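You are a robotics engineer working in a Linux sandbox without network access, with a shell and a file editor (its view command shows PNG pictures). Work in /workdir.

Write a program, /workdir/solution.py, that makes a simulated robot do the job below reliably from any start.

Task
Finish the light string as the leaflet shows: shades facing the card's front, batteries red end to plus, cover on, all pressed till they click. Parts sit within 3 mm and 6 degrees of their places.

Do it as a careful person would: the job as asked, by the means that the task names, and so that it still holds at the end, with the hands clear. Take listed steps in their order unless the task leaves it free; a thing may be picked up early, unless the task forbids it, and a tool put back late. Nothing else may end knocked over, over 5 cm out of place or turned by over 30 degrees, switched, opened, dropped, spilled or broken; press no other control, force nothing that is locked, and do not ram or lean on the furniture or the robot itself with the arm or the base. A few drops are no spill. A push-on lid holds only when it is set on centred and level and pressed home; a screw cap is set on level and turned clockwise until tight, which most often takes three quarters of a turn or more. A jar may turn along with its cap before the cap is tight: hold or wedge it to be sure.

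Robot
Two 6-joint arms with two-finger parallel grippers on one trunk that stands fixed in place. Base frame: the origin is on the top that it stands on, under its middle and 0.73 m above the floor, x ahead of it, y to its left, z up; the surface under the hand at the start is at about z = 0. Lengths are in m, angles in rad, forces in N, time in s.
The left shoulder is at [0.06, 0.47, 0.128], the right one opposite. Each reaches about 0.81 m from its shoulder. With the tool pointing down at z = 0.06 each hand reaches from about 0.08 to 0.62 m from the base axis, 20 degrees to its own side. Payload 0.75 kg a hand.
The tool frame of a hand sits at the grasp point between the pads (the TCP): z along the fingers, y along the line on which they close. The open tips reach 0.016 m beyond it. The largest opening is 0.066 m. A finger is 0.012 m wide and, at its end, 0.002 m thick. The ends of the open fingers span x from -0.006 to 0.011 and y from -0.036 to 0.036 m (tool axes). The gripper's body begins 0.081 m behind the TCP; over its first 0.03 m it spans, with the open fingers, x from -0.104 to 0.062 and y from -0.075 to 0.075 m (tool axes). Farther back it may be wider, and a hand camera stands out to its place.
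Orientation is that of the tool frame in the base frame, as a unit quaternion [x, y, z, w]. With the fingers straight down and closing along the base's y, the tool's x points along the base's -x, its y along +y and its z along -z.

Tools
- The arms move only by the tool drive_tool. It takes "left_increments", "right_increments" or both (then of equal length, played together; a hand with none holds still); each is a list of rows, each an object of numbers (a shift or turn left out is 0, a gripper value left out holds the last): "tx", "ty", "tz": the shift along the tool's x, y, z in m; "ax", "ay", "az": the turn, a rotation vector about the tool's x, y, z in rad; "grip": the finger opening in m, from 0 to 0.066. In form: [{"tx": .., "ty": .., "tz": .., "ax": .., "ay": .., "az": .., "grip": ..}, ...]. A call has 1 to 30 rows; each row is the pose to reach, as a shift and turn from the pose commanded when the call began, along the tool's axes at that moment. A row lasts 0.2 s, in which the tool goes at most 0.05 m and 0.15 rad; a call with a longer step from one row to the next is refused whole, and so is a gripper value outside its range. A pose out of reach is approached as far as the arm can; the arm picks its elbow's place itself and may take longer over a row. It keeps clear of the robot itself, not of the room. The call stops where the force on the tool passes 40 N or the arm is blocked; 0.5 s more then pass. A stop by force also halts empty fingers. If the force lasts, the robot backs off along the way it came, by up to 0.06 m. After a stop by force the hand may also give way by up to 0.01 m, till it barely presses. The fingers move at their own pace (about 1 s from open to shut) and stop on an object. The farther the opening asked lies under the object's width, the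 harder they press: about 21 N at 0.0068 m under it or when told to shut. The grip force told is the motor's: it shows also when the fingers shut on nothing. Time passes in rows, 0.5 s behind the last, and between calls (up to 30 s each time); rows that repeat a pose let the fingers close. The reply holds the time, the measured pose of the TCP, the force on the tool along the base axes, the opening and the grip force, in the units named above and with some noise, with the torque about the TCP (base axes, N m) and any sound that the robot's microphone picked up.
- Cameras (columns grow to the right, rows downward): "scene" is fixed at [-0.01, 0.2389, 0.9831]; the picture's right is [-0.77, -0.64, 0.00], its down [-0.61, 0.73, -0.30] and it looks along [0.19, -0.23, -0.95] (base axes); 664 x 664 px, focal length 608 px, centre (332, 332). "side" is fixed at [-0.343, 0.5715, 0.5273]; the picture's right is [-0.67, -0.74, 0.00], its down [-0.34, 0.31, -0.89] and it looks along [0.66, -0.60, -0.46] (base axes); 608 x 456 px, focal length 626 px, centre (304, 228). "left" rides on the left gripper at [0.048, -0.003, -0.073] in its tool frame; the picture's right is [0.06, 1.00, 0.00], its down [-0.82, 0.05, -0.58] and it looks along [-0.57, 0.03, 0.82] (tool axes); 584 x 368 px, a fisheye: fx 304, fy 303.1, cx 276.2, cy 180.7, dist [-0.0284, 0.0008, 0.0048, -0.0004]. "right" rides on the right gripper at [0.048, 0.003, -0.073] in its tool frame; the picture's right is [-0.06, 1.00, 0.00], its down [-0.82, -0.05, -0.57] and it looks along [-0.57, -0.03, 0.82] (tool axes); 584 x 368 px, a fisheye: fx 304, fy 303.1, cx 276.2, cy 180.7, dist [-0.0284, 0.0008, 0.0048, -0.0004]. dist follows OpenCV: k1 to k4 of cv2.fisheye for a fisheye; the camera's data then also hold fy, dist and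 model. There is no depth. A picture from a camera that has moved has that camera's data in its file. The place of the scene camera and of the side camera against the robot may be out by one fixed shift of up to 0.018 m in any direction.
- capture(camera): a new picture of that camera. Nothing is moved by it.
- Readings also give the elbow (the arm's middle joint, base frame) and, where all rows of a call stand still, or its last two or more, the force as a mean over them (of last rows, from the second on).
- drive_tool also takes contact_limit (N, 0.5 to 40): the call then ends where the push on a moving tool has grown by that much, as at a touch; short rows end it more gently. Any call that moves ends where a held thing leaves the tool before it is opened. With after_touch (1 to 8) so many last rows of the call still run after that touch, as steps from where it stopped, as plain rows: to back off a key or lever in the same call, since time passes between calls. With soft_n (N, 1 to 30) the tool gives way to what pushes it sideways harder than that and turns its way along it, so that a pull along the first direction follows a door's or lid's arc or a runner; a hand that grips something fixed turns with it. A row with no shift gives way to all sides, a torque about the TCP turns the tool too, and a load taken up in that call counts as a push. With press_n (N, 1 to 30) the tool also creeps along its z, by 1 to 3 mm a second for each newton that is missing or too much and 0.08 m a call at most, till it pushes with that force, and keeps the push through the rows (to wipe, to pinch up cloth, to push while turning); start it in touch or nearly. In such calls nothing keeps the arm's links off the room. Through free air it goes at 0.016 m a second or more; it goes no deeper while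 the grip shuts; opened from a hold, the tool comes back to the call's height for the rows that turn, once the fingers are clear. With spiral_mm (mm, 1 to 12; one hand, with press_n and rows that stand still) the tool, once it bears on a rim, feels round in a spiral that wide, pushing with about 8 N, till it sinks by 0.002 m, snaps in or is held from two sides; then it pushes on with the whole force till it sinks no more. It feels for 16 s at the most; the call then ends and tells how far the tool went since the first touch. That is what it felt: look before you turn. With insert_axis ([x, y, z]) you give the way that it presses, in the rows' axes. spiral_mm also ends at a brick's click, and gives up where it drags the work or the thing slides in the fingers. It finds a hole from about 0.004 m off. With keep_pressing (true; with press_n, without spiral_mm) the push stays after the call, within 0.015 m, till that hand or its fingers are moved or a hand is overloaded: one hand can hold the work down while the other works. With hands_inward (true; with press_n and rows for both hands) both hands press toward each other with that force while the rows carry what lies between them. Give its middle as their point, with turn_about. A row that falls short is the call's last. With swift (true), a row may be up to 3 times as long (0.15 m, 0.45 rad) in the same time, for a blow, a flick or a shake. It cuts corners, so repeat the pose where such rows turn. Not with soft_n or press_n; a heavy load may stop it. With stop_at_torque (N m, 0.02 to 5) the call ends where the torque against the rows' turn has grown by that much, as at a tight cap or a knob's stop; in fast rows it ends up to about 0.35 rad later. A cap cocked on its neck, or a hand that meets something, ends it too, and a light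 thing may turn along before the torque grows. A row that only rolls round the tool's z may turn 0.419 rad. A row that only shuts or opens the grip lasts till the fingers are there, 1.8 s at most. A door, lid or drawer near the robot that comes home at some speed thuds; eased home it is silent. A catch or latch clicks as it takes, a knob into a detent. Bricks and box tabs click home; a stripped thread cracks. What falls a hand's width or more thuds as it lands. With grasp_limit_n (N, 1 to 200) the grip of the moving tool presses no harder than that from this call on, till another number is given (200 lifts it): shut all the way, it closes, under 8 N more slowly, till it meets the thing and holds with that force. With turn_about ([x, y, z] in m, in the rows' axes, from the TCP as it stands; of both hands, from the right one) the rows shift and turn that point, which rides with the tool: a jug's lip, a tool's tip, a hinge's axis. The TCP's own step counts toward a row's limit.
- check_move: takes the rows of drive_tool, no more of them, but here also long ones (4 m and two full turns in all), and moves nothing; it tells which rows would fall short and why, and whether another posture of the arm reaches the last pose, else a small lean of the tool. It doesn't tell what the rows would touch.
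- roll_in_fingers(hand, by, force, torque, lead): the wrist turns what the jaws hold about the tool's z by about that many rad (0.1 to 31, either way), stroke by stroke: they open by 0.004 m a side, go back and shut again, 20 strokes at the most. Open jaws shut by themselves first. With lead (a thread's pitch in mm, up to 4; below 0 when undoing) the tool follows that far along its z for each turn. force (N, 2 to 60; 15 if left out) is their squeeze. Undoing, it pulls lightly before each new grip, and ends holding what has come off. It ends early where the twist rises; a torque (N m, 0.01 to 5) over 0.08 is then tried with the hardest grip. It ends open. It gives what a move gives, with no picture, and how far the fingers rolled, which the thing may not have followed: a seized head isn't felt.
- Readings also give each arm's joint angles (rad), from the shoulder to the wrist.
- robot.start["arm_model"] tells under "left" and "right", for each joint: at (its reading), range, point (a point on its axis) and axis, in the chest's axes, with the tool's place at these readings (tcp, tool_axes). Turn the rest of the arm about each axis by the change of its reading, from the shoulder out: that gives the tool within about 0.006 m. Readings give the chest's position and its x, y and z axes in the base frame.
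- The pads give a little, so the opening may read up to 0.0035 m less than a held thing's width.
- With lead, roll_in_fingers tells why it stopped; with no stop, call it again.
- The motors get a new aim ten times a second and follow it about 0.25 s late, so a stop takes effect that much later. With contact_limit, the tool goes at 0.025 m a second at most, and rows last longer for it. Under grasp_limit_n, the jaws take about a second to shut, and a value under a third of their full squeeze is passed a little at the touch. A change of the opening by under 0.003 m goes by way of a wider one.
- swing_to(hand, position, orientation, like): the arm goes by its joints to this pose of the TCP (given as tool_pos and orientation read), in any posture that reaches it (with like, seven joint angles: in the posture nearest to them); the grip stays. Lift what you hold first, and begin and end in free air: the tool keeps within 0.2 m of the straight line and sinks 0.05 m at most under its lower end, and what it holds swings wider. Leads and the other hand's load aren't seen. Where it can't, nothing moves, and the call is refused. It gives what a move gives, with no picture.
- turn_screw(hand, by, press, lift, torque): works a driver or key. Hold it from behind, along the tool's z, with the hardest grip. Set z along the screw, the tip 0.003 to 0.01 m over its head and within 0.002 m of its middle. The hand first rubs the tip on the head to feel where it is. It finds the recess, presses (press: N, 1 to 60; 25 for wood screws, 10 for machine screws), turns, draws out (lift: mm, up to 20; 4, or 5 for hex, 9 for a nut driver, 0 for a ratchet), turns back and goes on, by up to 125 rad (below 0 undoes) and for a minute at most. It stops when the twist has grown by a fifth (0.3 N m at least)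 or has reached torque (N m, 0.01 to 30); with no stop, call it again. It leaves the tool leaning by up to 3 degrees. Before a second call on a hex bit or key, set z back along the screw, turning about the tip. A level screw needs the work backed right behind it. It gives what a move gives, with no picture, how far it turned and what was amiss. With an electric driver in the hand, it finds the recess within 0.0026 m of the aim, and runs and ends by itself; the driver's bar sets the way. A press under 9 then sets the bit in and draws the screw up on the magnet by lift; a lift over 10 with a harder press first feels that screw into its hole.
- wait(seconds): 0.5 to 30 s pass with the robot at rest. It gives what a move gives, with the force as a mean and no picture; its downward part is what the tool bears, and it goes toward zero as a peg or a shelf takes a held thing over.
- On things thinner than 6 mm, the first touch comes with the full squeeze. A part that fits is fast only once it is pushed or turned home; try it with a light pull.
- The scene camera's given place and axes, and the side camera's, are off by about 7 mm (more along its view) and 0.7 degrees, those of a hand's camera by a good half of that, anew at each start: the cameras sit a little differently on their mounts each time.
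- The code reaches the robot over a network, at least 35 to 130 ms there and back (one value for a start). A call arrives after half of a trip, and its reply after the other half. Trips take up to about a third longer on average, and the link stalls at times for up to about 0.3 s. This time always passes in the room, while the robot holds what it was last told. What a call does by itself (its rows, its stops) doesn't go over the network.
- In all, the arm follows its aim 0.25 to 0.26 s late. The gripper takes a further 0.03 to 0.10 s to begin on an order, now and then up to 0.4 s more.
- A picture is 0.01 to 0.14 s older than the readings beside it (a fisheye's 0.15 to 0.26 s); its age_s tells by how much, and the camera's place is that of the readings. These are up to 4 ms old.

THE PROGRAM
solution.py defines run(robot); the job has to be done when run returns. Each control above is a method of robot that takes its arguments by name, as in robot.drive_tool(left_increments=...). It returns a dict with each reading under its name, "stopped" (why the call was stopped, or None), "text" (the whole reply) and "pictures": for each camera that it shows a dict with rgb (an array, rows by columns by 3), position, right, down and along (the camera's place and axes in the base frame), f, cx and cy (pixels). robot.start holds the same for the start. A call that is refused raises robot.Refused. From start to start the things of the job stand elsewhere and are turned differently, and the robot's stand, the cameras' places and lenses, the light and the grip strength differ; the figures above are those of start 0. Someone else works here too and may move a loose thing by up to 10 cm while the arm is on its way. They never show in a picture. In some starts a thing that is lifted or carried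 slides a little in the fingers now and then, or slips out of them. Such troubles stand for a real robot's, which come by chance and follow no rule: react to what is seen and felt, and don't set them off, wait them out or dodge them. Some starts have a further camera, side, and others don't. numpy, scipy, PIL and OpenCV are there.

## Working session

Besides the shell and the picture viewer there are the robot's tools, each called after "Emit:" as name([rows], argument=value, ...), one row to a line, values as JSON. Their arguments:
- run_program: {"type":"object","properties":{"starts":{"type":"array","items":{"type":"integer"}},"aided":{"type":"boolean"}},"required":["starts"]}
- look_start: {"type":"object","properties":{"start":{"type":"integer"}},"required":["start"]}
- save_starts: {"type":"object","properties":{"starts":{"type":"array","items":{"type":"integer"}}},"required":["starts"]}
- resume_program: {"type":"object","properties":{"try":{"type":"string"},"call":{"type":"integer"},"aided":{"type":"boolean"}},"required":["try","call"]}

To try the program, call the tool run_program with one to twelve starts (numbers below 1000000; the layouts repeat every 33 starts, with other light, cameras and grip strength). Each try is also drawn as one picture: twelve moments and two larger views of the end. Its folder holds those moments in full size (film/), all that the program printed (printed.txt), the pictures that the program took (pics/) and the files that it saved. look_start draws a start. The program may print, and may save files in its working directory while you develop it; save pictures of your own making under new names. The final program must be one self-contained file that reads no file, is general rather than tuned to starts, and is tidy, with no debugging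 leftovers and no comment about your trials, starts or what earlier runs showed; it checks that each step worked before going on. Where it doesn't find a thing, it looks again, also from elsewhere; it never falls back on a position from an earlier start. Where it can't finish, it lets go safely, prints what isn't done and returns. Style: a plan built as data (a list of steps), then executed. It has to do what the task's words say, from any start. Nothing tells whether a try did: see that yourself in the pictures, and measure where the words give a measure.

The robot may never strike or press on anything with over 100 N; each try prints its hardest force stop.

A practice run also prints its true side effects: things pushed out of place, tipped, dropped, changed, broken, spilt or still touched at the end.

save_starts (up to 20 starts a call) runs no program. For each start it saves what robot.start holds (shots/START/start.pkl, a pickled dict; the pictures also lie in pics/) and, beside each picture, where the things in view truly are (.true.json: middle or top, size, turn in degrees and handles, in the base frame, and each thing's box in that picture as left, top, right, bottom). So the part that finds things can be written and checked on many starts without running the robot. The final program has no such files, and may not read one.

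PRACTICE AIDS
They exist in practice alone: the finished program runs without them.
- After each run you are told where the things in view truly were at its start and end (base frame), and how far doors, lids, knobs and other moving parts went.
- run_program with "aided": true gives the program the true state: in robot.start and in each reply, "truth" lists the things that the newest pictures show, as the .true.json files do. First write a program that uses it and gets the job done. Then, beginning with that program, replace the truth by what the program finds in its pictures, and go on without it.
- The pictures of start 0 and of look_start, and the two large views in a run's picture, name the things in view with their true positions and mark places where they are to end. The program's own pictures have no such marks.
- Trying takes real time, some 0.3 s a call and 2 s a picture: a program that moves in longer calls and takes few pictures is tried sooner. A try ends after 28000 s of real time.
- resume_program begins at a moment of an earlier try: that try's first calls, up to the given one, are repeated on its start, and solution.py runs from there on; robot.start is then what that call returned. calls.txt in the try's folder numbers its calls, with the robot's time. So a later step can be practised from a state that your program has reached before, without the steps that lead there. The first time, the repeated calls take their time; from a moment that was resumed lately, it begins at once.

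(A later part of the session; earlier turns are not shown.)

View /workdir/tmp/a.png

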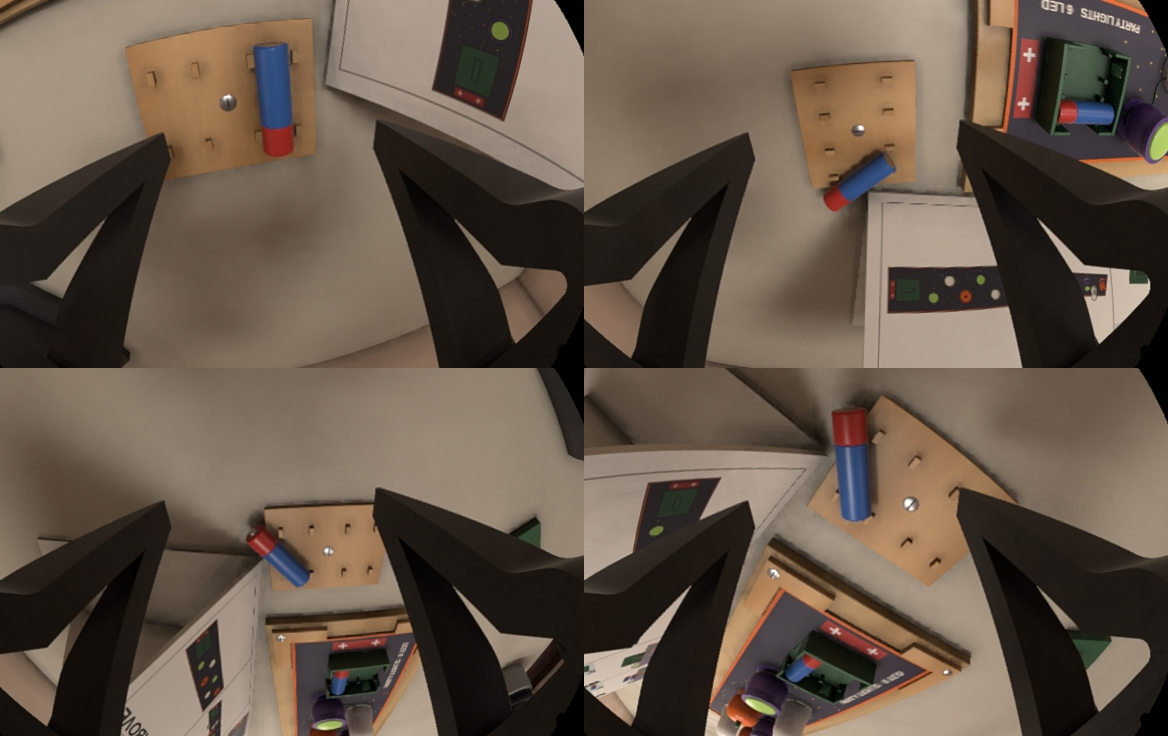

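Emit:
run_program(starts=[4012,4013,4014,4015,4016,4017,4018,4019,4020,4021,4022])

```text
start 4012: the program ran to its end; ended at 1046 s after 881 calls; force stops 0; side effects: none; picture: runs/036_start4012/film.png
truly, at the start (base frame, m): pumpkin shade middle [0.084, 0.206, 0.02], turned -105.0 degrees; ghost shade middle [0.102, -0.169, 0.022], turned -90.0 degrees; cauldron shade middle [0.144, 0.356, 0.017], turned -81.0 degrees; pumpkin shade middle [0.346, -0.357, 0.02], turned -127.0 degrees; ghost shade middle [0.224, 0.404, 0.022], turned -67.0 degrees; cauldron shade middle [0.339, 0.275, 0.017], turned -78.0 degrees; battery middle [0.237, -0.237, 0.011], turned -90.0 degrees; battery middle [0.277, -0.237, 0.011], turned -90.0 degrees; battery cover middle [0.094, -0.342, 0.011], turned -27.0 degrees; light string card middle [0.225, 0.04, 0.024], turned -90.0 degrees; leaflet middle [0.49, 0.036, 0.133], turned -86.0 degrees; ball of twine middle [0.232, 0.534, 0.036], turned -88.0 degrees
truly, at the end (base frame, m): pumpkin shade middle [0.203, 0.2, 0.036], turned -90.0 degrees; ghost shade middle [0.203, 0.016, 0.038], turned -90.0 degrees; cauldron shade middle [0.203, 0.108, 0.033], turned -35.0 degrees; pumpkin shade middle [0.247, 0.062, 0.036], turned -90.0 degrees; ghost shade middle [0.247, 0.154, 0.038], turned -91.0 degrees; cauldron shade middle [0.247, -0.03, 0.033], turned -138.0 degrees; battery middle [0.24, -0.098, 0.022], turned -90.0 degrees; battery middle [0.21, -0.098, 0.021], turned -90.0 degrees; battery cover middle [0.225, -0.098, 0.034], turned 90.0 degrees; ball of twine middle [0.232, 0.534, 0.036], turned -88.0 degrees
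done: find the card and the parts
done: fit a pumpkin on bulb 1
done: fit a pumpkin on bulb 4
done: fit a ghost on bulb 2
done: fit a ghost on bulb 5
done: fit a cauldron on bulb 3
done: fit a cauldron on bulb 6
done: fit the rear battery
done: fit the front battery
done: fit the cover
done: see that the card lies in its holder

start 4013: the program ran to its end; ended at 786 s after 661 calls; force stops 0; side effects: none; picture: runs/036_start4013/film.png
truly, at the start (base frame, m): pumpkin shade middle [0.06, 0.234, 0.02], turned -87.0 degrees; ghost shade middle [0.057, -0.176, 0.022], turned -105.0 degrees; cauldron shade middle [0.141, 0.334, 0.017], turned -117.0 degrees; pumpkin shade middle [0.321, -0.348, 0.02], turned -151.0 degrees; ghost shade middle [0.241, 0.406, 0.022], turned -64.0 degrees; cauldron shade middle [0.261, 0.304, 0.017], turned -88.0 degrees; battery middle [0.237, -0.237, 0.011], turned -90.0 degrees; battery middle [0.277, -0.237, 0.011], turned -90.0 degrees; battery cover middle [0.155, -0.336, 0.011], turned -83.0 degrees; leaflet middle [0.473, 0.151, 0.133], turned -85.0 degrees; ball of twine middle [0.217, 0.496, 0.036], turned -121.0 degrees; light string card middle [0.225, 0.04, 0.024], turned -90.0 degrees
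truly, at the end (base frame, m): pumpkin shade middle [0.203, 0.2, 0.036], turned -90.0 degrees; ghost shade middle [0.203, 0.016, 0.038], turned -89.0 degrees; cauldron shade middle [0.203, 0.108, 0.033], turned -57.0 degrees; pumpkin shade middle [0.247, 0.062, 0.036], turned -90.0 degrees; ghost shade middle [0.247, 0.154, 0.038], turned -90.0 degrees; cauldron shade middle [0.247, -0.03, 0.033], turned -88.0 degrees; battery middle [0.24, -0.098, 0.021], turned -90.0 degrees; battery middle [0.21, -0.098, 0.022], turned -90.0 degrees; battery cover middle [0.225, -0.098, 0.034], turned 90.0 degrees; ball of twine middle [0.217, 0.496, 0.036], turned -121.0 degrees; leaflet middle [0.473, 0.151, 0.133], turned -85.0 degrees
done: find the card and the parts
done: fit a pumpkin on bulb 1
done: fit a pumpkin on bulb 4
done: fit a ghost on bulb 2
done: fit a ghost on bulb 5
done: fit a cauldron on bulb 3
done: fit a cauldron on bulb 6
done: fit the rear battery
done: fit the front battery
done: fit the cover
done: see that the card lies in its holder

start 4014: the program ran to its end; ended at 710 s after 617 calls; force stops 0; side effects: none; picture: runs/036_start4014/film.png
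truly, at the start (base frame, m): pumpkin shade middle [0.156, 0.225, 0.02], turned -71.0 degrees; ghost shade middle [0.068, -0.182, 0.022], turned -35.0 degrees; cauldron shade middle [0.195, 0.312, 0.017], turned -121.0 degrees; pumpkin shade middle [0.402, -0.44, 0.02], turned 135.0 degrees; ghost shade middle [0.288, 0.347, 0.022], turned -77.0 degrees; cauldron shade middle [0.23, 0.235, 0.017], turned -87.0 degrees; battery middle [0.287, -0.287, 0.011], turned -90.0 degrees; battery middle [0.327, -0.287, 0.011], turned -90.0 degrees; battery cover middle [0.224, -0.436, 0.011], turned -146.0 degrees; leaflet middle [0.507, 0.098, 0.133], turned -105.0 degrees; light string card middle [0.275, -0.01, 0.024], turned -90.0 degrees; ball of twine middle [0.218, 0.45, 0.036], turned -81.0 degrees
truly, at the end (base frame, m): pumpkin shade middle [0.253, 0.149, 0.036], turned -90.0 degrees; ghost shade middle [0.253, -0.035, 0.038], turned -90.0 degrees; cauldron shade middle [0.253, 0.057, 0.033], turned -121.0 degrees; pumpkin shade middle [0.297, 0.011, 0.036], turned -90.0 degrees; ghost shade middle [0.297, 0.103, 0.038], turned -91.0 degrees; cauldron shade middle [0.297, -0.081, 0.033], turned -87.0 degrees; battery middle [0.289, -0.149, 0.021], turned -90.0 degrees; battery middle [0.26, -0.149, 0.021], turned -91.0 degrees; battery cover middle [0.274, -0.149, 0.034], turned 90.0 degrees; ball of twine middle [0.218, 0.45, 0.036], turned -81.0 degrees; leaflet middle [0.507, 0.098, 0.133], turned -105.0 degrees
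done: find the card and the parts
done: fit a pumpkin on bulb 1
done: fit a pumpkin on bulb 4
done: fit a ghost on bulb 2
done: fit a ghost on bulb 5
done: fit a cauldron on bulb 3
done: fit a cauldron on bulb 6
done: fit the rear battery
done: fit the front battery
done: fit the cover
done: see that the card lies in its holder

start 4015: the program ran to its end; ended at 783 s after 652 calls; force stops 0; side effects: none; picture: runs/036_start4015/film.png
truly, at the start (base frame, m): pumpkin shade middle [0.125, 0.313, 0.02], turned 42.0 degrees; ghost shade middle [0.119, -0.175, 0.022], turned -86.0 degrees; cauldron shade middle [0.221, 0.278, 0.017], turned -87.0 degrees; pumpkin shade middle [0.287, -0.308, 0.02], turned -118.0 degrees; ghost shade middle [0.401, 0.354, 0.022], turned -29.0 degrees; cauldron shade middle [0.384, 0.277, 0.017], turned -120.0 degrees; battery middle [0.287, -0.237, 0.011], turned -90.0 degrees; battery middle [0.329, -0.233, 0.011], turned -92.0 degrees; battery cover middle [0.137, -0.317, 0.011], turned -145.0 degrees; light string card middle [0.275, 0.04, 0.024], turned -90.0 degrees; leaflet middle [0.559, -0.029, 0.133], turned -96.0 degrees; ball of twine middle [0.285, 0.502, 0.036], turned -75.0 degrees
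truly, at the end (base frame, m): pumpkin shade middle [0.253, 0.2, 0.036], turned -89.0 degrees; ghost shade middle [0.253, 0.016, 0.038], turned -90.0 degrees; cauldron shade middle [0.253, 0.108, 0.033], turned -27.0 degrees; pumpkin shade middle [0.297, 0.062, 0.036], turned -90.0 degrees; ghost shade middle [0.297, 0.154, 0.038], turned -90.0 degrees; cauldron shade middle [0.297, -0.03, 0.033], turned -120.0 degrees; battery middle [0.291, -0.098, 0.021], turned -90.0 degrees; battery middle [0.261, -0.098, 0.022], turned -90.0 degrees; battery cover middle [0.276, -0.098, 0.034], turned -90.0 degrees; ball of twine middle [0.285, 0.502, 0.036], turned -75.0 degrees
done: find the card and the parts
done: fit a pumpkin on bulb 1
done: fit a pumpkin on bulb 4
done: fit a ghost on bulb 2
done: fit a ghost on bulb 5
done: fit a cauldron on bulb 3
done: fit a cauldron on bulb 6
done: fit the rear battery
done: fit the front battery
done: fit the cover
done: see that the card lies in its holder

start 4016: the program ran to its end; ended at 804 s after 674 calls; force stops 0; side effects: none; picture: runs/036_start4016/film.png
truly, at the start (base frame, m): pumpkin shade middle [0.115, 0.24, 0.02], turned -52.0 degrees; ghost shade middle [0.143, -0.199, 0.022], turned -96.0 degrees; cauldron shade middle [0.201, 0.286, 0.017], turned -121.0 degrees; pumpkin shade middle [0.41, -0.275, 0.02], turned 111.0 degrees; ghost shade middle [0.309, 0.399, 0.022], turned -34.0 degrees; cauldron shade middle [0.328, 0.28, 0.017], turned 20.0 degrees; battery middle [0.285, -0.231, 0.011], turned -87.0 degrees; battery middle [0.327, -0.237, 0.011], turned -90.0 degrees; battery cover middle [0.209, -0.329, 0.011], turned -57.0 degrees; light string card middle [0.275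, 0.04, 0.024], turned -90.0 degrees; ball of twine middle [0.269, 0.499, 0.036], turned -98.0 degrees; leaflet middle [0.541, 0.029, 0.133], turned -94.0 degrees
truly, at the end (base frame, m): pumpkin shade middle [0.253, 0.2, 0.036], turned -90.0 degrees; ghost shade middle [0.253, 0.016, 0.038], turned -90.0 degrees; cauldron shade middle [0.253, 0.108, 0.033], turned -122.0 degrees; pumpkin shade middle [0.297, 0.062, 0.036], turned -90.0 degrees; ghost shade middle [0.297, 0.154, 0.038], turned -90.0 degrees; cauldron shade middle [0.297, -0.03, 0.033], turned 66.0 degrees; battery middle [0.291, -0.098, 0.021], turned -89.0 degrees; battery middle [0.261, -0.098, 0.021], turned -90.0 degrees; battery cover middle [0.276, -0.098, 0.034], turned -90.0 degrees; ball of twine middle [0.269, 0.499, 0.036], turned -98.0 degrees
done: find the card and the parts
done: fit a pumpkin on bulb 1
done: fit a pumpkin on bulb 4
done: fit a ghost on bulb 2
done: fit a ghost on bulb 5
done: fit a cauldron on bulb 3
done: fit a cauldron on bulb 6
done: fit the rear battery
done: fit the front battery
done: fit the cover
done: see that the card lies in its holder

start 4017: the program ran to its end; ended at 754 s after 651 calls; force stops 0; side effects: none; picture: runs/036_start4017/film.png
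truly, at the start (base frame, m): pumpkin shade middle [0.125, 0.248, 0.02], turned -47.0 degrees; ghost shade middle [0.159, -0.284, 0.022], turned 28.0 degrees; cauldron shade middle [0.162, 0.326, 0.017], turned -90.0 degrees; pumpkin shade middle [0.259, -0.383, 0.02], turned -145.0 degrees; ghost shade middle [0.34, 0.247, 0.022], turned -57.0 degrees; cauldron shade middle [0.232, 0.237, 0.017], turned -10.0 degrees; battery middle [0.284, -0.296, 0.011], turned -85.0 degrees; battery middle [0.327, -0.287, 0.011], turned -90.0 degrees; battery cover middle [0.174, -0.372, 0.011], turned -74.0 degrees; light string card middle [0.275, -0.01, 0.024], turned -90.0 degrees; leaflet middle [0.563, -0.141, 0.133], turned -77.0 degrees; ball of twine middle [0.251, 0.439, 0.036], turned -127.0 degrees
truly, at the end (base frame, m): pumpkin shade middle [0.253, 0.149, 0.036], turned -89.0 degrees; ghost shade middle [0.253, -0.035, 0.038], turned -90.0 degrees; cauldron shade middle [0.253, 0.057, 0.033], turned -93.0 degrees; pumpkin shade middle [0.297, 0.012, 0.036], turned -90.0 degrees; ghost shade middle [0.297, 0.104, 0.038], turned -90.0 degrees; cauldron shade middle [0.297, -0.08, 0.033], turned -11.0 degrees; battery middle [0.29, -0.148, 0.021], turned -90.0 degrees; battery middle [0.261, -0.148, 0.022], turned -90.0 degrees; battery cover middle [0.275, -0.148, 0.034], turned 90.0 degrees; ball of twine middle [0.251, 0.439, 0.036], turned -127.0 degrees; leaflet middle [0.563, -0.141, 0.133], turned -77.0 degrees
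done: find the card and the parts
done: fit a pumpkin on bulb 1
done: fit a pumpkin on bulb 4
done: fit a ghost on bulb 2
done: fit a ghost on bulb 5
done: fit a cauldron on bulb 3
done: fit a cauldron on bulb 6
done: fit the rear battery
done: fit the front battery
done: fit the cover
done: see that the card lies in its holder

start 4018: the program ran to its end; ended at 804 s after 687 calls; force stops 0; side effects: none; picture: runs/036_start4018/film.png
truly, at the start (base frame, m): pumpkin shade middle [0.12, 0.279, 0.02], turned -58.0 degrees; ghost shade middle [0.094, -0.162, 0.022], turned 160.0 degrees; cauldron shade middle [0.147, 0.347, 0.017], turned -78.0 degrees; pumpkin shade middle [0.42, -0.29, 0.02], turned -118.0 degrees; ghost shade middle [0.343, 0.412, 0.022], turned -79.0 degrees; cauldron shade middle [0.264, 0.294, 0.017], turned -116.0 degrees; battery middle [0.287, -0.237, 0.011], turned -90.0 degrees; battery middle [0.327, -0.237, 0.011], turned -90.0 degrees; battery cover middle [0.153, -0.335, 0.011], turned -139.0 degrees; light string card middle [0.275, 0.04, 0.024], turned -90.0 degrees; leaflet middle [0.524, 0.071, 0.133], turned -92.0 degrees; ball of twine middle [0.279, 0.502, 0.036], turned -95.0 degrees
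truly, at the end (base frame, m): pumpkin shade middle [0.253, 0.2, 0.036], turned -89.0 degrees; ghost shade middle [0.253, 0.016, 0.038], turned -90.0 degrees; cauldron shade middle [0.253, 0.108, 0.033], turned -18.0 degrees; pumpkin shade middle [0.297, 0.062, 0.036], turned -90.0 degrees; ghost shade middle [0.297, 0.154, 0.038], turned -90.0 degrees; cauldron shade middle [0.297, -0.03, 0.033], turned -117.0 degrees; battery middle [0.29, -0.098, 0.021], turned -90.0 degrees; battery middle [0.26, -0.098, 0.021], turned -90.0 degrees; battery cover middle [0.276, -0.098, 0.034], turned 90.0 degrees; ball of twine middle [0.279, 0.502, 0.036], turned -95.0 degrees
done: find the card and the parts
done: fit a pumpkin on bulb 1
done: fit a pumpkin on bulb 4
done: fit a ghost on bulb 2
done: fit a ghost on bulb 5
done: fit a cauldron on bulb 3
done: fit a cauldron on bulb 6
done: fit the rear battery
done: fit the front battery
done: fit the cover
done: see that the card lies in its holder

start 4019: the program ran to its end; ended at 813 s after 709 calls; force stops 0; side effects: none; picture: runs/036_start4019/film.png
truly, at the start (base frame, m): pumpkin shade middle [0.174, 0.155, 0.02], turned -91.0 degrees; ghost shade middle [0.108, -0.19, 0.022], turned -89.0 degrees; cauldron shade middle [0.165, 0.315, 0.017], turned -63.0 degrees; pumpkin shade middle [0.383, -0.244, 0.02], turned -137.0 degrees; ghost shade middle [0.392, 0.263, 0.022], turned 88.0 degrees; cauldron shade middle [0.182, 0.23, 0.017], turned -104.0 degrees; battery middle [0.287, -0.287, 0.011], turned -90.0 degrees; battery middle [0.327, -0.287, 0.011], turned -90.0 degrees; battery cover middle [0.195, -0.402, 0.011], turned -76.0 degrees; leaflet middle [0.581, 0.128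, 0.133], turned -102.0 degrees; light string card middle [0.275, -0.01, 0.024], turned -90.0 degrees; ball of twine middle [0.225, 0.445, 0.036], turned -81.0 degrees
truly, at the end (base frame, m): pumpkin shade middle [0.253, 0.15, 0.036], turned -89.0 degrees; ghost shade middle [0.253, -0.034, 0.038], turned -89.0 degrees; cauldron shade middle [0.253, 0.058, 0.033], turned -3.0 degrees; pumpkin shade middle [0.297, 0.012, 0.036], turned -90.0 degrees; ghost shade middle [0.297, 0.104, 0.038], turned -90.0 degrees; cauldron shade middle [0.297, -0.08, 0.033], turned -102.0 degrees; battery middle [0.29, -0.148, 0.022], turned -90.0 degrees; battery middle [0.26, -0.148, 0.022], turned -90.0 degrees; battery cover middle [0.274, -0.148, 0.034], turned 90.0 degrees; ball of twine middle [0.225, 0.445, 0.036], turned -81.0 degrees; leaflet middle [0.581, 0.128, 0.133], turned -102.0 degrees
done: find the card and the parts
done: fit a pumpkin on bulb 1
done: fit a pumpkin on bulb 4
done: fit a ghost on bulb 2
done: fit a ghost on bulb 5
done: fit a cauldron on bulb 3
done: fit a cauldron on bulb 6
done: fit the rear battery
done: fit the front battery
done: fit the cover
done: see that the card lies in its holder

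start 4020: the program ran to its end; ended at 801 s after 699 calls; force stops 0; side effects: none; picture: runs/036_start4020/film.png
truly, at the start (base frame, m): pumpkin shade middle [0.099, 0.209, 0.02], turned -92.0 degrees; ghost shade middle [0.131, -0.128, 0.022], turned -135.0 degrees; cauldron shade middle [0.166, 0.372, 0.017], turned -126.0 degrees; pumpkin shade middle [0.231, -0.266, 0.02], turned -168.0 degrees; ghost shade middle [0.275, 0.3, 0.022], turned 143.0 degrees; cauldron shade middle [0.385, 0.275, 0.017], turned -105.0 degrees; battery middle [0.287, -0.246, 0.011], turned -87.0 degrees; battery middle [0.327, -0.237, 0.011], turned -90.0 degrees; battery cover middle [0.117, -0.319, 0.011], turned -99.0 degrees; light string card middle [0.275, 0.04, 0.024], turned -90.0 degrees; leaflet middle [0.568, -0.025, 0.133], turned -104.0 degrees; ball of twine middle [0.271, 0.479, 0.036], turned -110.0 degrees
truly, at the end (base frame, m): pumpkin shade middle [0.252, 0.2, 0.036], turned -90.0 degrees; ghost shade middle [0.252, 0.016, 0.038], turned -89.0 degrees; cauldron shade middle [0.252, 0.108, 0.033], turned -80.0 degrees; pumpkin shade middle [0.296, 0.062, 0.036], turned -90.0 degrees; ghost shade middle [0.296, 0.154, 0.038], turned -90.0 degrees; cauldron shade middle [0.296, -0.03, 0.033], turned -105.0 degrees; battery middle [0.289, -0.098, 0.022], turned -89.0 degrees; battery middle [0.259, -0.098, 0.021], turned -90.0 degrees; battery cover middle [0.274, -0.098, 0.034], turned 90.0 degrees; ball of twine middle [0.271, 0.479, 0.036], turned -110.0 degrees
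done: find the card and the parts
done: fit a pumpkin on bulb 1
done: fit a pumpkin on bulb 4
done: fit a ghost on bulb 2
done: fit a ghost on bulb 5
done: fit a cauldron on bulb 3
done: fit a cauldron on bulb 6
done: fit the rear battery
done: fit the front battery
done: fit the cover
done: see that the card lies in its holder

start 4021: the program ran to its end; ended at 751 s after 679 calls; force stops 0; side effects: none; picture: runs/036_start4021/film.png
truly, at the start (base frame, m): pumpkin shade middle [0.095, 0.216, 0.02], turned 41.0 degrees; ghost shade middle [0.137, -0.212, 0.022], turned -91.0 degrees; cauldron shade middle [0.151, 0.292, 0.017], turned -122.0 degrees; pumpkin shade middle [0.278, -0.412, 0.02], turned -102.0 degrees; ghost shade middle [0.241, 0.325, 0.022], turned -35.0 degrees; cauldron shade middle [0.367, 0.241, 0.017], turned -137.0 degrees; battery middle [0.287, -0.287, 0.011], turned -90.0 degrees; battery middle [0.327, -0.287, 0.011], turned -90.0 degrees; battery cover middle [0.196, -0.385, 0.011], turned -92.0 degrees; light string card middle [0.275, -0.01, 0.024], turned -90.0 degrees; leaflet middle [0.522, -0.137, 0.133], turned -71.0 degrees; ball of twine middle [0.29, 0.426, 0.036], turned -84.0 degrees
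truly, at the end (base frame, m): pumpkin shade middle [0.253, 0.15, 0.036], turned -90.0 degrees; ghost shade middle [0.253, -0.034, 0.038], turned -89.0 degrees; cauldron shade middle [0.253, 0.058, 0.033], turned -61.0 degrees; pumpkin shade middle [0.297, 0.012, 0.036], turned -90.0 degrees; ghost shade middle [0.297, 0.104, 0.038], turned -91.0 degrees; cauldron shade middle [0.297, -0.08, 0.033], turned -136.0 degrees; battery middle [0.291, -0.148, 0.022], turned -90.0 degrees; battery middle [0.261, -0.148, 0.022], turned -90.0 degrees; battery cover middle [0.276, -0.148, 0.034], turned 90.0 degrees; ball of twine middle [0.29, 0.426, 0.036], turned -84.0 degrees; leaflet middle [0.522, -0.137, 0.133], turned -71.0 degrees
done: find the card and the parts
done: fit a pumpkin on bulb 1
done: fit a pumpkin on bulb 4
done: fit a ghost on bulb 2
done: fit a ghost on bulb 5
done: fit a cauldron on bulb 3
done: fit a cauldron on bulb 6
done: fit the rear battery
done: fit the front battery
done: fit the cover
done: see that the card lies in its holder

start 4022: the program ran to its end; ended at 733 s after 620 calls; force stops 0; side effects: none; picture: runs/036_start4022/film.png
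truly, at the start (base frame, m): pumpkin shade middle [0.159, 0.231, 0.02], turned -69.0 degrees; ghost shade middle [0.154, -0.227, 0.022], turned -135.0 degrees; cauldron shade middle [0.197, 0.3, 0.017], turned -79.0 degrees; pumpkin shade middle [0.272, -0.387, 0.02], turned -90.0 degrees; ghost shade middle [0.256, 0.293, 0.022], turned -77.0 degrees; cauldron shade middle [0.319, 0.248, 0.017], turned -87.0 degrees; battery middle [0.287, -0.287, 0.011], turned -90.0 degrees; battery middle [0.329, -0.296, 0.011], turned -88.0 degrees; battery cover middle [0.106, -0.331, 0.011], turned -92.0 degrees; light string card middle [0.275, -0.01, 0.024], turned -90.0 degrees; leaflet middle [0.534, 0.079, 0.133], turned -100.0 degrees; ball of twine middle [0.212, 0.409, 0.036], turned -108.0 degrees
truly, at the end (base frame, m): pumpkin shade middle [0.253, 0.15, 0.036], turned -90.0 degrees; ghost shade middle [0.254, -0.034, 0.038], turned -89.0 degrees; cauldron shade middle [0.253, 0.058, 0.033], turned -78.0 degrees; pumpkin shade middle [0.298, 0.012, 0.036], turned -90.0 degrees; ghost shade middle [0.297, 0.104, 0.038], turned -90.0 degrees; cauldron shade middle [0.298, -0.08, 0.033], turned -87.0 degrees; battery middle [0.291, -0.148, 0.021], turned -90.0 degrees; battery middle [0.261, -0.148, 0.021], turned -89.0 degrees; battery cover middle [0.276, -0.148, 0.034], turned 90.0 degrees; ball of twine middle [0.212, 0.409, 0.036], turned -108.0 degrees; leaflet middle [0.534, 0.079, 0.133], turned -100.0 degrees
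done: find the card and the parts
done: fit a pumpkin on bulb 1
done: fit a pumpkin on bulb 4
done: fit a ghost on bulb 2
done: fit a ghost on bulb 5
done: fit a cauldron on bulb 3
done: fit a cauldron on bulb 6
done: fit the rear battery
done: fit the front battery
done: fit the cover
done: see that the card lies in its holder
```

```bash
cd /workdir; cmp solution.py keep/final_035.py && echo "solution.py = final build"; cmp solution.py runs/036_start4022/solution.py && echo same as run 036; ls runs | tail -3; ls runs/036_start4012/pics | grep -v json | tr '\n' ' '
```

```text
solution.py = final build
same as run 036
036_start4020
036_start4021
036_start4022
000_left.png 000_right.png 000_scene.png 000_side.png 004_scene.png 008_right.png 011_right.png 018_left.png 022_left.png 025_left.png 033_right.png 040_left.png 045_left.png 053_right.png 056_right.png 060_right.png 066_left.png 072_right.png 075_right.png 081_left.png 084_left.png 090_right.png 094_right.png 101_left.png 107_right.png 112_left.png 118_right.png 124_left.png 127_left.png 131_left.png 150_left.png 154_left.png 197_left.png 202_right.png 206_right.png 225_right.png 245_left.png 260_left.png 270_left.png 299_left.png 306_left.png 310_left.png 328_left.png 336_left.png 366_left.png 372_right.png 377_right.png 392_right.png 399_right.png 428_right.png 434_left.png 442_left.png 458_left.png 465_left.png 491_left.png 518_left.png 548_left.png 551_left.png 555_left.png 568_left.png 572_left.png 603_left.png 609_right.png 613_right.png 635_right.png 639_right.png 656_right.png 678_right.png 706_right.png 725_right.png 728_right.png 732_right.png 749_right.png 753_right.png 773_right.png 793_right.png 821_right.png 842_right.png 845_right.png 850_right.png 868_right.png 888_right.png 910_right.png 913_right.png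 934_right.png 937_scene.png 
```

View /workdir/runs/036_start4012/film.png

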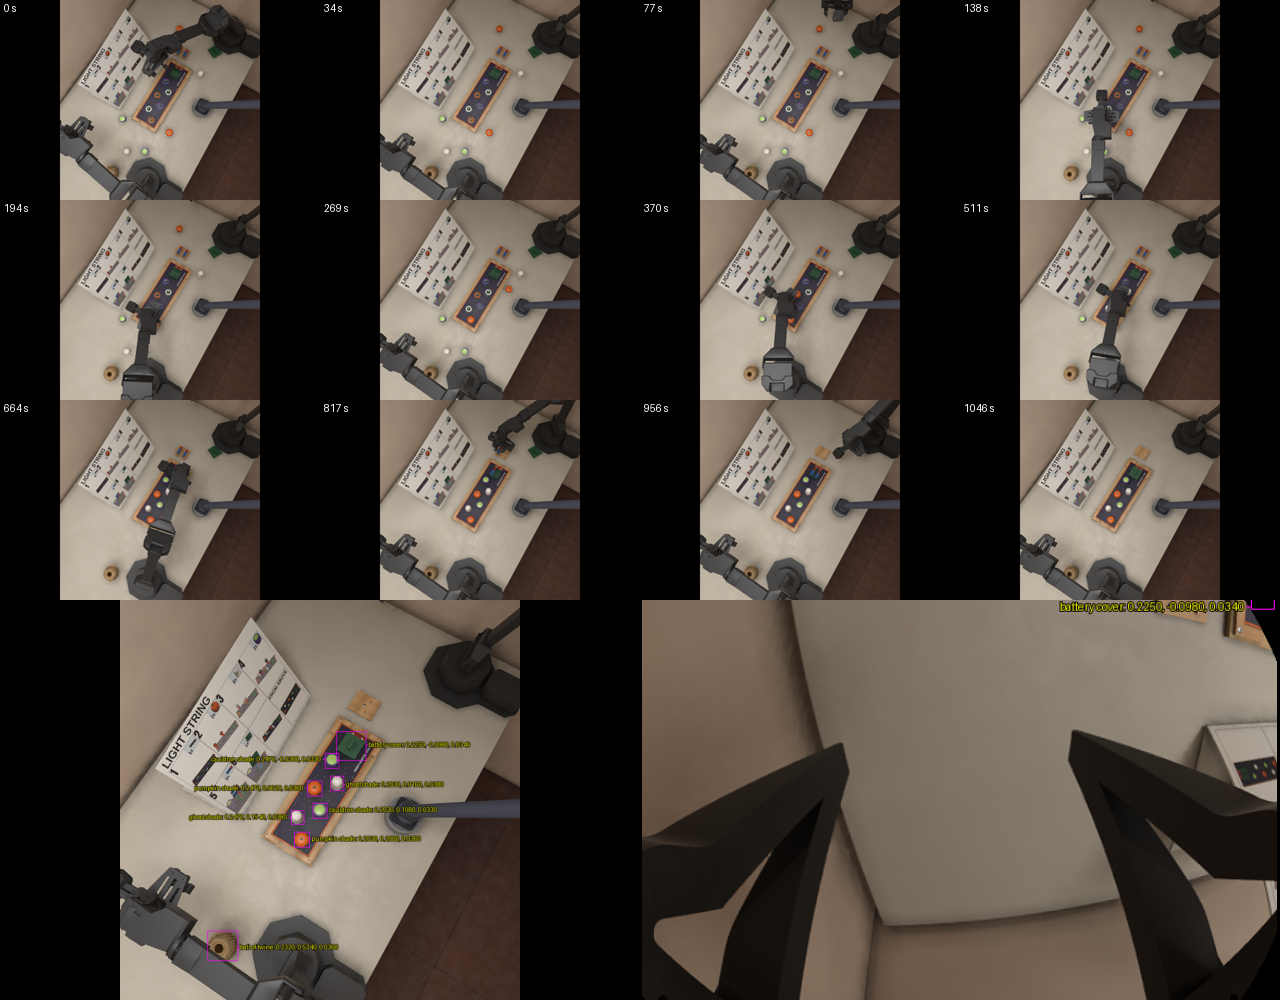

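Emit:
run_program(starts=[4023,4024,4025,4026,4027,4028,4029,4030,4031,4032])

```text
start 4023: the program ran to its end; ended at 864 s after 766 calls; force stops 0; side effects: none; picture: runs/037_start4023/film.png
truly, at the start (base frame, m): pumpkin shade middle [0.173, 0.252, 0.02], turned -10.0 degrees; ghost shade middle [0.135, -0.188, 0.022], turned -85.0 degrees; cauldron shade middle [0.161, 0.321, 0.017], turned -74.0 degrees; pumpkin shade middle [0.428, -0.294, 0.02], turned -113.0 degrees; ghost shade middle [0.378, 0.233, 0.022], turned -44.0 degrees; cauldron shade middle [0.274, 0.263, 0.017], turned -92.0 degrees; battery middle [0.287, -0.294, 0.011], turned -88.0 degrees; battery middle [0.327, -0.287, 0.011], turned -90.0 degrees; battery cover middle [0.103, -0.307, 0.011], turned -37.0 degrees; light string card middle [0.275, -0.01, 0.024], turned -90.0 degrees; leaflet middle [0.54, -0.025, 0.133], turned -89.0 degrees; ball of twine middle [0.213, 0.409, 0.036], turned -73.0 degrees
truly, at the end (base frame, m): pumpkin shade middle [0.252, 0.149, 0.036], turned -90.0 degrees; ghost shade middle [0.252, -0.035, 0.038], turned -90.0 degrees; cauldron shade middle [0.252, 0.057, 0.033], turned -13.0 degrees; pumpkin shade middle [0.296, 0.012, 0.036], turned -91.0 degrees; ghost shade middle [0.296, 0.104, 0.038], turned -90.0 degrees; cauldron shade middle [0.296, -0.08, 0.033], turned -92.0 degrees; battery middle [0.29, -0.148, 0.021], turned -91.0 degrees; battery middle [0.26, -0.148, 0.021], turned -91.0 degrees; battery cover middle [0.274, -0.148, 0.034], turned 90.0 degrees; ball of twine middle [0.213, 0.409, 0.036], turned -73.0 degrees
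done: find the card and the parts
done: fit a pumpkin on bulb 1
done: fit a pumpkin on bulb 4
done: fit a ghost on bulb 2
done: fit a ghost on bulb 5
done: fit a cauldron on bulb 3
done: fit a cauldron on bulb 6
done: fit the rear battery
done: fit the front battery
done: fit the cover
done: see that the card lies in its holder

start 4024: the program ran to its end; ended at 852 s after 687 calls; force stops 0; side effects: none; picture: runs/037_start4024/film.png
truly, at the start (base frame, m): pumpkin shade middle [0.067, 0.222, 0.02], turned -47.0 degrees; ghost shade middle [0.092, -0.122, 0.022], turned 38.0 degrees; cauldron shade middle [0.072, 0.309, 0.017], turned -156.0 degrees; pumpkin shade middle [0.147, -0.363, 0.02], turned -106.0 degrees; ghost shade middle [0.205, 0.339, 0.022], turned -76.0 degrees; cauldron shade middle [0.344, 0.29, 0.017], turned -66.0 degrees; battery middle [0.237, -0.237, 0.011], turned -90.0 degrees; battery middle [0.28, -0.241, 0.011], turned -90.0 degrees; battery cover middle [0.098, -0.213, 0.011], turned -96.0 degrees; ball of twine middle [0.237, 0.476, 0.036], turned -71.0 degrees; leaflet middle [0.511, 0.114, 0.133], turned -96.0 degrees
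truly, at the end (base frame, m): pumpkin shade middle [0.203, 0.2, 0.036], turned -89.0 degrees; ghost shade middle [0.203, 0.016, 0.038], turned -90.0 degrees; cauldron shade middle [0.203, 0.108, 0.033], turned -67.0 degrees; pumpkin shade middle [0.247, 0.062, 0.036], turned -90.0 degrees; ghost shade middle [0.247, 0.154, 0.038], turned -90.0 degrees; cauldron shade middle [0.247, -0.03, 0.033], turned -66.0 degrees; battery middle [0.241, -0.098, 0.021], turned -90.0 degrees; battery middle [0.211, -0.098, 0.022], turned -90.0 degrees; battery cover middle [0.226, -0.098, 0.034], turned 90.0 degrees; ball of twine middle [0.237, 0.476, 0.036], turned -71.0 degrees; leaflet middle [0.511, 0.114, 0.133], turned -96.0 degrees
done: find the card and the parts
done: fit a pumpkin on bulb 1
done: fit a pumpkin on bulb 4
done: fit a ghost on bulb 2
done: fit a ghost on bulb 5
done: fit a cauldron on bulb 3
done: fit a cauldron on bulb 6
done: fit the rear battery
done: fit the front battery
done: fit the cover
done: see that the card lies in its holder

start 4025: the program ran to its end; ended at 804 s after 676 calls; force stops 0; side effects: none; picture: runs/037_start4025/film.png
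truly, at the start (base frame, m): pumpkin shade middle [0.149, 0.258, 0.02], turned 37.0 degrees; ghost shade middle [0.153, -0.147, 0.022], turned -89.0 degrees; cauldron shade middle [0.205, 0.328, 0.017], turned -91.0 degrees; pumpkin shade middle [0.342, -0.355, 0.02], turned -109.0 degrees; ghost shade middle [0.307, 0.3, 0.022], turned -26.0 degrees; cauldron shade middle [0.407, 0.262, 0.017], turned -88.0 degrees; battery middle [0.287, -0.287, 0.011], turned -90.0 degrees; battery middle [0.327, -0.287, 0.011], turned -90.0 degrees; battery cover middle [0.117, -0.349, 0.011], turned 146.0 degrees; light string card middle [0.275, -0.01, 0.024], turned -90.0 degrees; ball of twine middle [0.257, 0.421, 0.036], turned -111.0 degrees; leaflet middle [0.601, 0.04, 0.133], turned -97.0 degrees
truly, at the end (base frame, m): pumpkin shade middle [0.253, 0.149, 0.036], turned -90.0 degrees; ghost shade middle [0.252, -0.035, 0.038], turned -90.0 degrees; cauldron shade middle [0.253, 0.057, 0.033], turned -46.0 degrees; pumpkin shade middle [0.297, 0.011, 0.036], turned -90.0 degrees; ghost shade middle [0.297, 0.103, 0.038], turned -91.0 degrees; cauldron shade middle [0.296, -0.081, 0.033], turned -88.0 degrees; battery middle [0.29, -0.149, 0.021], turned -90.0 degrees; battery middle [0.26, -0.149, 0.021], turned -90.0 degrees; battery cover middle [0.274, -0.149, 0.034], turned -90.0 degrees; ball of twine middle [0.257, 0.421, 0.036], turned -111.0 degrees
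done: find the card and the parts
done: fit a pumpkin on bulb 1
done: fit a pumpkin on bulb 4
done: fit a ghost on bulb 2
done: fit a ghost on bulb 5
done: fit a cauldron on bulb 3
done: fit a cauldron on bulb 6
done: fit the rear battery
done: fit the front battery
done: fit the cover
done: see that the card lies in its holder

start 4026: the program ran to its end; ended at 742 s after 643 calls; force stops 0; side effects: none; picture: runs/037_start4026/film.png
truly, at the start (base frame, m): pumpkin shade middle [0.231, 0.269, 0.02], turned 175.0 degrees; ghost shade middle [0.17, -0.234, 0.022], turned -85.0 degrees; cauldron shade middle [0.157, 0.301, 0.017], turned -120.0 degrees; pumpkin shade middle [0.412, -0.254, 0.02], turned -137.0 degrees; ghost shade middle [0.374, 0.323, 0.022], turned 52.0 degrees; cauldron shade middle [0.311, 0.223, 0.017], turned -76.0 degrees; battery middle [0.287, -0.287, 0.011], turned -90.0 degrees; battery middle [0.327, -0.287, 0.011], turned -90.0 degrees; battery cover middle [0.151, -0.359, 0.011], turned -103.0 degrees; light string card middle [0.275, -0.01, 0.024], turned -90.0 degrees; leaflet middle [0.528, 0.078, 0.133], turned -86.0 degrees; ball of twine middle [0.274, 0.428, 0.036], turned -111.0 degrees
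truly, at the end (base frame, m): pumpkin shade middle [0.253, 0.151, 0.036], turned -89.0 degrees; ghost shade middle [0.253, -0.033, 0.038], turned -89.0 degrees; cauldron shade middle [0.253, 0.059, 0.033], turned -60.0 degrees; pumpkin shade middle [0.297, 0.013, 0.036], turned -90.0 degrees; ghost shade middle [0.297, 0.105, 0.038], turned -90.0 degrees; cauldron shade middle [0.297, -0.079, 0.033], turned -150.0 degrees; battery middle [0.29, -0.147, 0.022], turned -90.0 degrees; battery middle [0.259, -0.147, 0.021], turned -90.0 degrees; battery cover middle [0.274, -0.147, 0.034], turned 90.0 degrees; ball of twine middle [0.274, 0.428, 0.036], turned -111.0 degrees; leaflet middle [0.528, 0.078, 0.133], turned -86.0 degrees
done: find the card and the parts
done: fit a pumpkin on bulb 1
done: fit a pumpkin on bulb 4
done: fit a ghost on bulb 2
done: fit a ghost on bulb 5
done: fit a cauldron on bulb 3
done: fit a cauldron on bulb 6
done: fit the rear battery
done: fit the front battery
done: fit the cover
done: see that the card lies in its holder

start 4027: the program ran to its end; ended at 823 s after 686 calls; force stops 0; side effects: none; picture: runs/037_start4027/film.png
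truly, at the start (base frame, m): pumpkin shade middle [0.146, 0.265, 0.02], turned -43.0 degrees; ghost shade middle [0.21, -0.197, 0.022], turned -134.0 degrees; cauldron shade middle [0.178, 0.36, 0.017], turned -145.0 degrees; pumpkin shade middle [0.307, -0.328, 0.02], turned -58.0 degrees; ghost shade middle [0.319, 0.348, 0.022], turned 9.0 degrees; cauldron shade middle [0.413, 0.227, 0.017], turned 30.0 degrees; battery middle [0.287, -0.237, 0.011], turned -90.0 degrees; battery middle [0.327, -0.237, 0.011], turned -90.0 degrees; battery cover middle [0.177, -0.312, 0.011], turned -90.0 degrees; light string card middle [0.275, 0.04, 0.024], turned -90.0 degrees; leaflet middle [0.541, -0.091, 0.133], turned -97.0 degrees; ball of twine middle [0.249, 0.487, 0.036], turned -96.0 degrees
truly, at the end (base frame, m): pumpkin shade middle [0.252, 0.201, 0.036], turned -90.0 degrees; ghost shade middle [0.252, 0.017, 0.038], turned -90.0 degrees; cauldron shade middle [0.252, 0.109, 0.033], turned -101.0 degrees; pumpkin shade middle [0.296, 0.063, 0.036], turned -90.0 degrees; ghost shade middle [0.296, 0.155, 0.038], turned -91.0 degrees; cauldron shade middle [0.296, -0.029, 0.033], turned 31.0 degrees; battery middle [0.289, -0.097, 0.021], turned -91.0 degrees; battery middle [0.259, -0.097, 0.022], turned -91.0 degrees; battery cover middle [0.274, -0.097, 0.034], turned -90.0 degrees; ball of twine middle [0.249, 0.487, 0.036], turned -96.0 degrees; leaflet middle [0.541, -0.091, 0.133], turned -97.0 degrees
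done: find the card and the parts
done: fit a pumpkin on bulb 1
done: fit a pumpkin on bulb 4
done: fit a ghost on bulb 2
done: fit a ghost on bulb 5
done: fit a cauldron on bulb 3
done: fit a cauldron on bulb 6
done: fit the rear battery
done: fit the front battery
done: fit the cover
done: see that the card lies in its holder

start 4028: the program ran to its end; ended at 686 s after 618 calls; force stops 0; side effects: none; picture: runs/037_start4028/film.png
truly, at the start (base frame, m): pumpkin shade middle [0.109, 0.184, 0.02], turned -67.0 degrees; ghost shade middle [0.177, -0.17, 0.022], turned -92.0 degrees; cauldron shade middle [0.144, 0.299, 0.017], turned -124.0 degrees; pumpkin shade middle [0.385, -0.305, 0.02], turned -139.0 degrees; ghost shade middle [0.347, 0.28, 0.022], turned -68.0 degrees; cauldron shade middle [0.409, 0.266, 0.017], turned -99.0 degrees; battery middle [0.287, -0.287, 0.011], turned -90.0 degrees; battery middle [0.326, -0.282, 0.011], turned -90.0 degrees; battery cover middle [0.17, -0.382, 0.011], turned -90.0 degrees; light string card middle [0.275, -0.01, 0.024], turned -90.0 degrees; leaflet middle [0.607, -0.002, 0.133], turned -89.0 degrees; ball of twine middle [0.296, 0.409, 0.036], turned -95.0 degrees
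truly, at the end (base frame, m): pumpkin shade middle [0.253, 0.15, 0.036], turned -90.0 degrees; ghost shade middle [0.253, -0.034, 0.038], turned -90.0 degrees; cauldron shade middle [0.297, -0.08, 0.033], turned -66.0 degrees; pumpkin shade middle [0.297, 0.012, 0.036], turned -90.0 degrees; ghost shade middle [0.297, 0.104, 0.038], turned -90.0 degrees; cauldron shade middle [0.253, 0.058, 0.033], turned -100.0 degrees; battery middle [0.29, -0.148, 0.022], turned -90.0 degrees; battery middle [0.26, -0.148, 0.021], turned -90.0 degrees; battery cover middle [0.274, -0.148, 0.034], turned -91.0 degrees; ball of twine middle [0.296, 0.409, 0.036], turned -95.0 degrees
done: find the card and the parts
done: fit a pumpkin on bulb 1
done: fit a pumpkin on bulb 4
done: fit a ghost on bulb 2
done: fit a ghost on bulb 5
done: fit a cauldron on bulb 3
done: fit a cauldron on bulb 6
done: fit the rear battery
done: fit the front battery
done: fit the cover
done: see that the card lies in its holder

start 4029: the program ran to its end; ended at 733 s after 629 calls; force stops 0; side effects: none; picture: runs/037_start4029/film.png
truly, at the start (base frame, m): pumpkin shade middle [0.112, 0.116, 0.02], turned -97.0 degrees; ghost shade middle [0.177, -0.238, 0.022], turned -6.0 degrees; cauldron shade middle [0.171, 0.228, 0.017], turned -170.0 degrees; pumpkin shade middle [0.209, -0.311, 0.02], turned 18.0 degrees; ghost shade middle [0.305, 0.278, 0.022], turned -62.0 degrees; cauldron shade middle [0.235, 0.251, 0.017], turned -60.0 degrees; battery middle [0.287, -0.287, 0.011], turned -90.0 degrees; battery middle [0.327, -0.287, 0.011], turned -90.0 degrees; battery cover middle [0.197, -0.444, 0.011], turned -177.0 degrees; leaflet middle [0.52, 0.019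, 0.133], turned -94.0 degrees; light string card middle [0.275, -0.01, 0.024], turned -90.0 degrees; ball of twine middle [0.204, 0.41, 0.036], turned -80.0 degrees
truly, at the end (base frame, m): pumpkin shade middle [0.253, 0.15, 0.036], turned -90.0 degrees; ghost shade middle [0.253, -0.034, 0.038], turned -90.0 degrees; cauldron shade middle [0.253, 0.058, 0.033], turned -169.0 degrees; pumpkin shade middle [0.297, 0.012, 0.036], turned -90.0 degrees; ghost shade middle [0.297, 0.104, 0.038], turned -90.0 degrees; cauldron shade middle [0.297, -0.08, 0.033], turned -59.0 degrees; battery middle [0.291, -0.148, 0.021], turned -89.0 degrees; battery middle [0.261, -0.148, 0.021], turned -90.0 degrees; battery cover middle [0.276, -0.148, 0.034], turned 90.0 degrees; ball of twine middle [0.204, 0.41, 0.036], turned -80.0 degrees
done: find the card and the parts
done: fit a pumpkin on bulb 1
done: fit a pumpkin on bulb 4
done: fit a ghost on bulb 2
done: fit a ghost on bulb 5
done: fit a cauldron on bulb 3
done: fit a cauldron on bulb 6
done: fit the rear battery
done: fit the front battery
done: fit the cover
done: see that the card lies in its holder

start 4030: the program ran to its end; ended at 762 s after 656 calls; force stops 0; side effects: none; picture: runs/037_start4030/film.png
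truly, at the start (base frame, m): pumpkin shade middle [0.131, 0.246, 0.02], turned 102.0 degrees; ghost shade middle [0.164, -0.095, 0.022], turned -54.0 degrees; cauldron shade middle [0.167, 0.359, 0.017], turned -86.0 degrees; pumpkin shade middle [0.406, -0.252, 0.02], turned -149.0 degrees; ghost shade middle [0.297, 0.364, 0.022], turned -29.0 degrees; cauldron shade middle [0.259, 0.297, 0.017], turned -124.0 degrees; battery middle [0.287, -0.237, 0.011], turned -90.0 degrees; battery middle [0.327, -0.247, 0.011], turned -81.0 degrees; battery cover middle [0.118, -0.323, 0.011], turned -95.0 degrees; light string card middle [0.275, 0.04, 0.024], turned -90.0 degrees; leaflet middle [0.526, 0.113, 0.133], turned -88.0 degrees; ball of twine middle [0.236, 0.464, 0.036], turned -104.0 degrees
truly, at the end (base frame, m): pumpkin shade middle [0.252, 0.199, 0.036], turned -90.0 degrees; ghost shade middle [0.252, 0.015, 0.038], turned -89.0 degrees; cauldron shade middle [0.252, 0.107, 0.033], turned -42.0 degrees; pumpkin shade middle [0.296, 0.061, 0.036], turned -91.0 degrees; ghost shade middle [0.296, 0.153, 0.038], turned -90.0 degrees; cauldron shade middle [0.296, -0.031, 0.033], turned -124.0 degrees; battery middle [0.289, -0.099, 0.022], turned -91.0 degrees; battery middle [0.259, -0.099, 0.022], turned -90.0 degrees; battery cover middle [0.274, -0.099, 0.034], turned 90.0 degrees; ball of twine middle [0.236, 0.464, 0.036], turned -104.0 degrees; leaflet middle [0.526, 0.113, 0.133], turned -88.0 degrees
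done: find the card and the parts
done: fit a pumpkin on bulb 1
done: fit a pumpkin on bulb 4
done: fit a ghost on bulb 2
done: fit a ghost on bulb 5
done: fit a cauldron on bulb 3
done: fit a cauldron on bulb 6
done: fit the rear battery
done: fit the front battery
done: fit the cover
done: see that the card lies in its holder

start 4031: the program ran to its end; ended at 751 s after 646 calls; force stops 0; side effects: none; picture: runs/037_start4031/film.png
truly, at the start (base frame, m): pumpkin shade middle [0.146, 0.177, 0.02], turned -90.0 degrees; ghost shade middle [0.124, -0.207, 0.022], turned -134.0 degrees; cauldron shade middle [0.231, 0.328, 0.017], turned -74.0 degrees; pumpkin shade middle [0.447, -0.287, 0.02], turned -141.0 degrees; ghost shade middle [0.208, 0.246, 0.022], turned -59.0 degrees; cauldron shade middle [0.302, 0.23, 0.017], turned -69.0 degrees; battery middle [0.287, -0.287, 0.011], turned -90.0 degrees; battery middle [0.327, -0.287, 0.011], turned -90.0 degrees; battery cover middle [0.085, -0.317, 0.011], turned -53.0 degrees; light string card middle [0.275, -0.01, 0.024], turned -90.0 degrees; leaflet middle [0.503, 0.121, 0.133], turned -94.0 degrees; ball of twine middle [0.247, 0.445, 0.036], turned -91.0 degrees
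truly, at the end (base frame, m): pumpkin shade middle [0.253, 0.15, 0.036], turned -90.0 degrees; ghost shade middle [0.253, -0.034, 0.038], turned -90.0 degrees; cauldron shade middle [0.253, 0.058, 0.033], turned -73.0 degrees; pumpkin shade middle [0.297, 0.012, 0.036], turned -90.0 degrees; ghost shade middle [0.297, 0.104, 0.038], turned -90.0 degrees; cauldron shade middle [0.297, -0.08, 0.033], turned -24.0 degrees; battery middle [0.291, -0.148, 0.021], turned -90.0 degrees; battery middle [0.261, -0.148, 0.022], turned -90.0 degrees; battery cover middle [0.276, -0.148, 0.034], turned 90.0 degrees; ball of twine middle [0.247, 0.445, 0.036], turned -91.0 degrees; leaflet middle [0.503, 0.121, 0.133], turned -94.0 degrees
done: find the card and the parts
done: fit a pumpkin on bulb 1
done: fit a pumpkin on bulb 4
done: fit a ghost on bulb 2
done: fit a ghost on bulb 5
done: fit a cauldron on bulb 3
done: fit a cauldron on bulb 6
done: fit the rear battery
done: fit the front battery
done: fit the cover
done: see that the card lies in its holder

start 4032: the program ran to its end; ended at 767 s after 637 calls; force stops 0; side effects: none; picture: runs/037_start4032/film.png
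truly, at the start (base frame, m): pumpkin shade middle [0.084, 0.264, 0.02], turned -118.0 degrees; ghost shade middle [0.144, -0.247, 0.022], turned -105.0 degrees; cauldron shade middle [0.15, 0.317, 0.017], turned -91.0 degrees; pumpkin shade middle [0.389, -0.387, 0.02], turned -117.0 degrees; ghost shade middle [0.229, 0.338, 0.022], turned -44.0 degrees; cauldron shade middle [0.285, 0.254, 0.017], turned -92.0 degrees; battery middle [0.237, -0.287, 0.011], turned -90.0 degrees; battery middle [0.276, -0.289, 0.011], turned -90.0 degrees; battery cover middle [0.045, -0.289, 0.011], turned -51.0 degrees; light string card middle [0.225, -0.01, 0.024], turned -90.0 degrees; leaflet middle [0.464, 0.069, 0.133], turned -87.0 degrees; ball of twine middle [0.225, 0.42, 0.036], turned -91.0 degrees
truly, at the end (base frame, m): pumpkin shade middle [0.204, 0.15, 0.036], turned -90.0 degrees; ghost shade middle [0.204, -0.034, 0.038], turned -89.0 degrees; cauldron shade middle [0.204, 0.058, 0.033], turned -32.0 degrees; pumpkin shade middle [0.248, 0.012, 0.036], turned -90.0 degrees; ghost shade middle [0.248, 0.104, 0.038], turned -90.0 degrees; cauldron shade middle [0.248, -0.08, 0.033], turned -91.0 degrees; battery middle [0.24, -0.148, 0.021], turned -89.0 degrees; battery middle [0.211, -0.148, 0.022], turned -90.0 degrees; battery cover middle [0.226, -0.148, 0.034], turned 90.0 degrees; ball of twine middle [0.225, 0.42, 0.036], turned -91.0 degrees; leaflet middle [0.464, 0.069, 0.133], turned -87.0 degrees
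done: find the card and the parts
done: fit a pumpkin on bulb 1
done: fit a pumpkin on bulb 4
done: fit a ghost on bulb 2
done: fit a ghost on bulb 5
done: fit a cauldron on bulb 3
done: fit a cauldron on bulb 6
done: fit the rear battery
done: fit the front battery
done: fit the cover
done: see that the card lies in its holder
```

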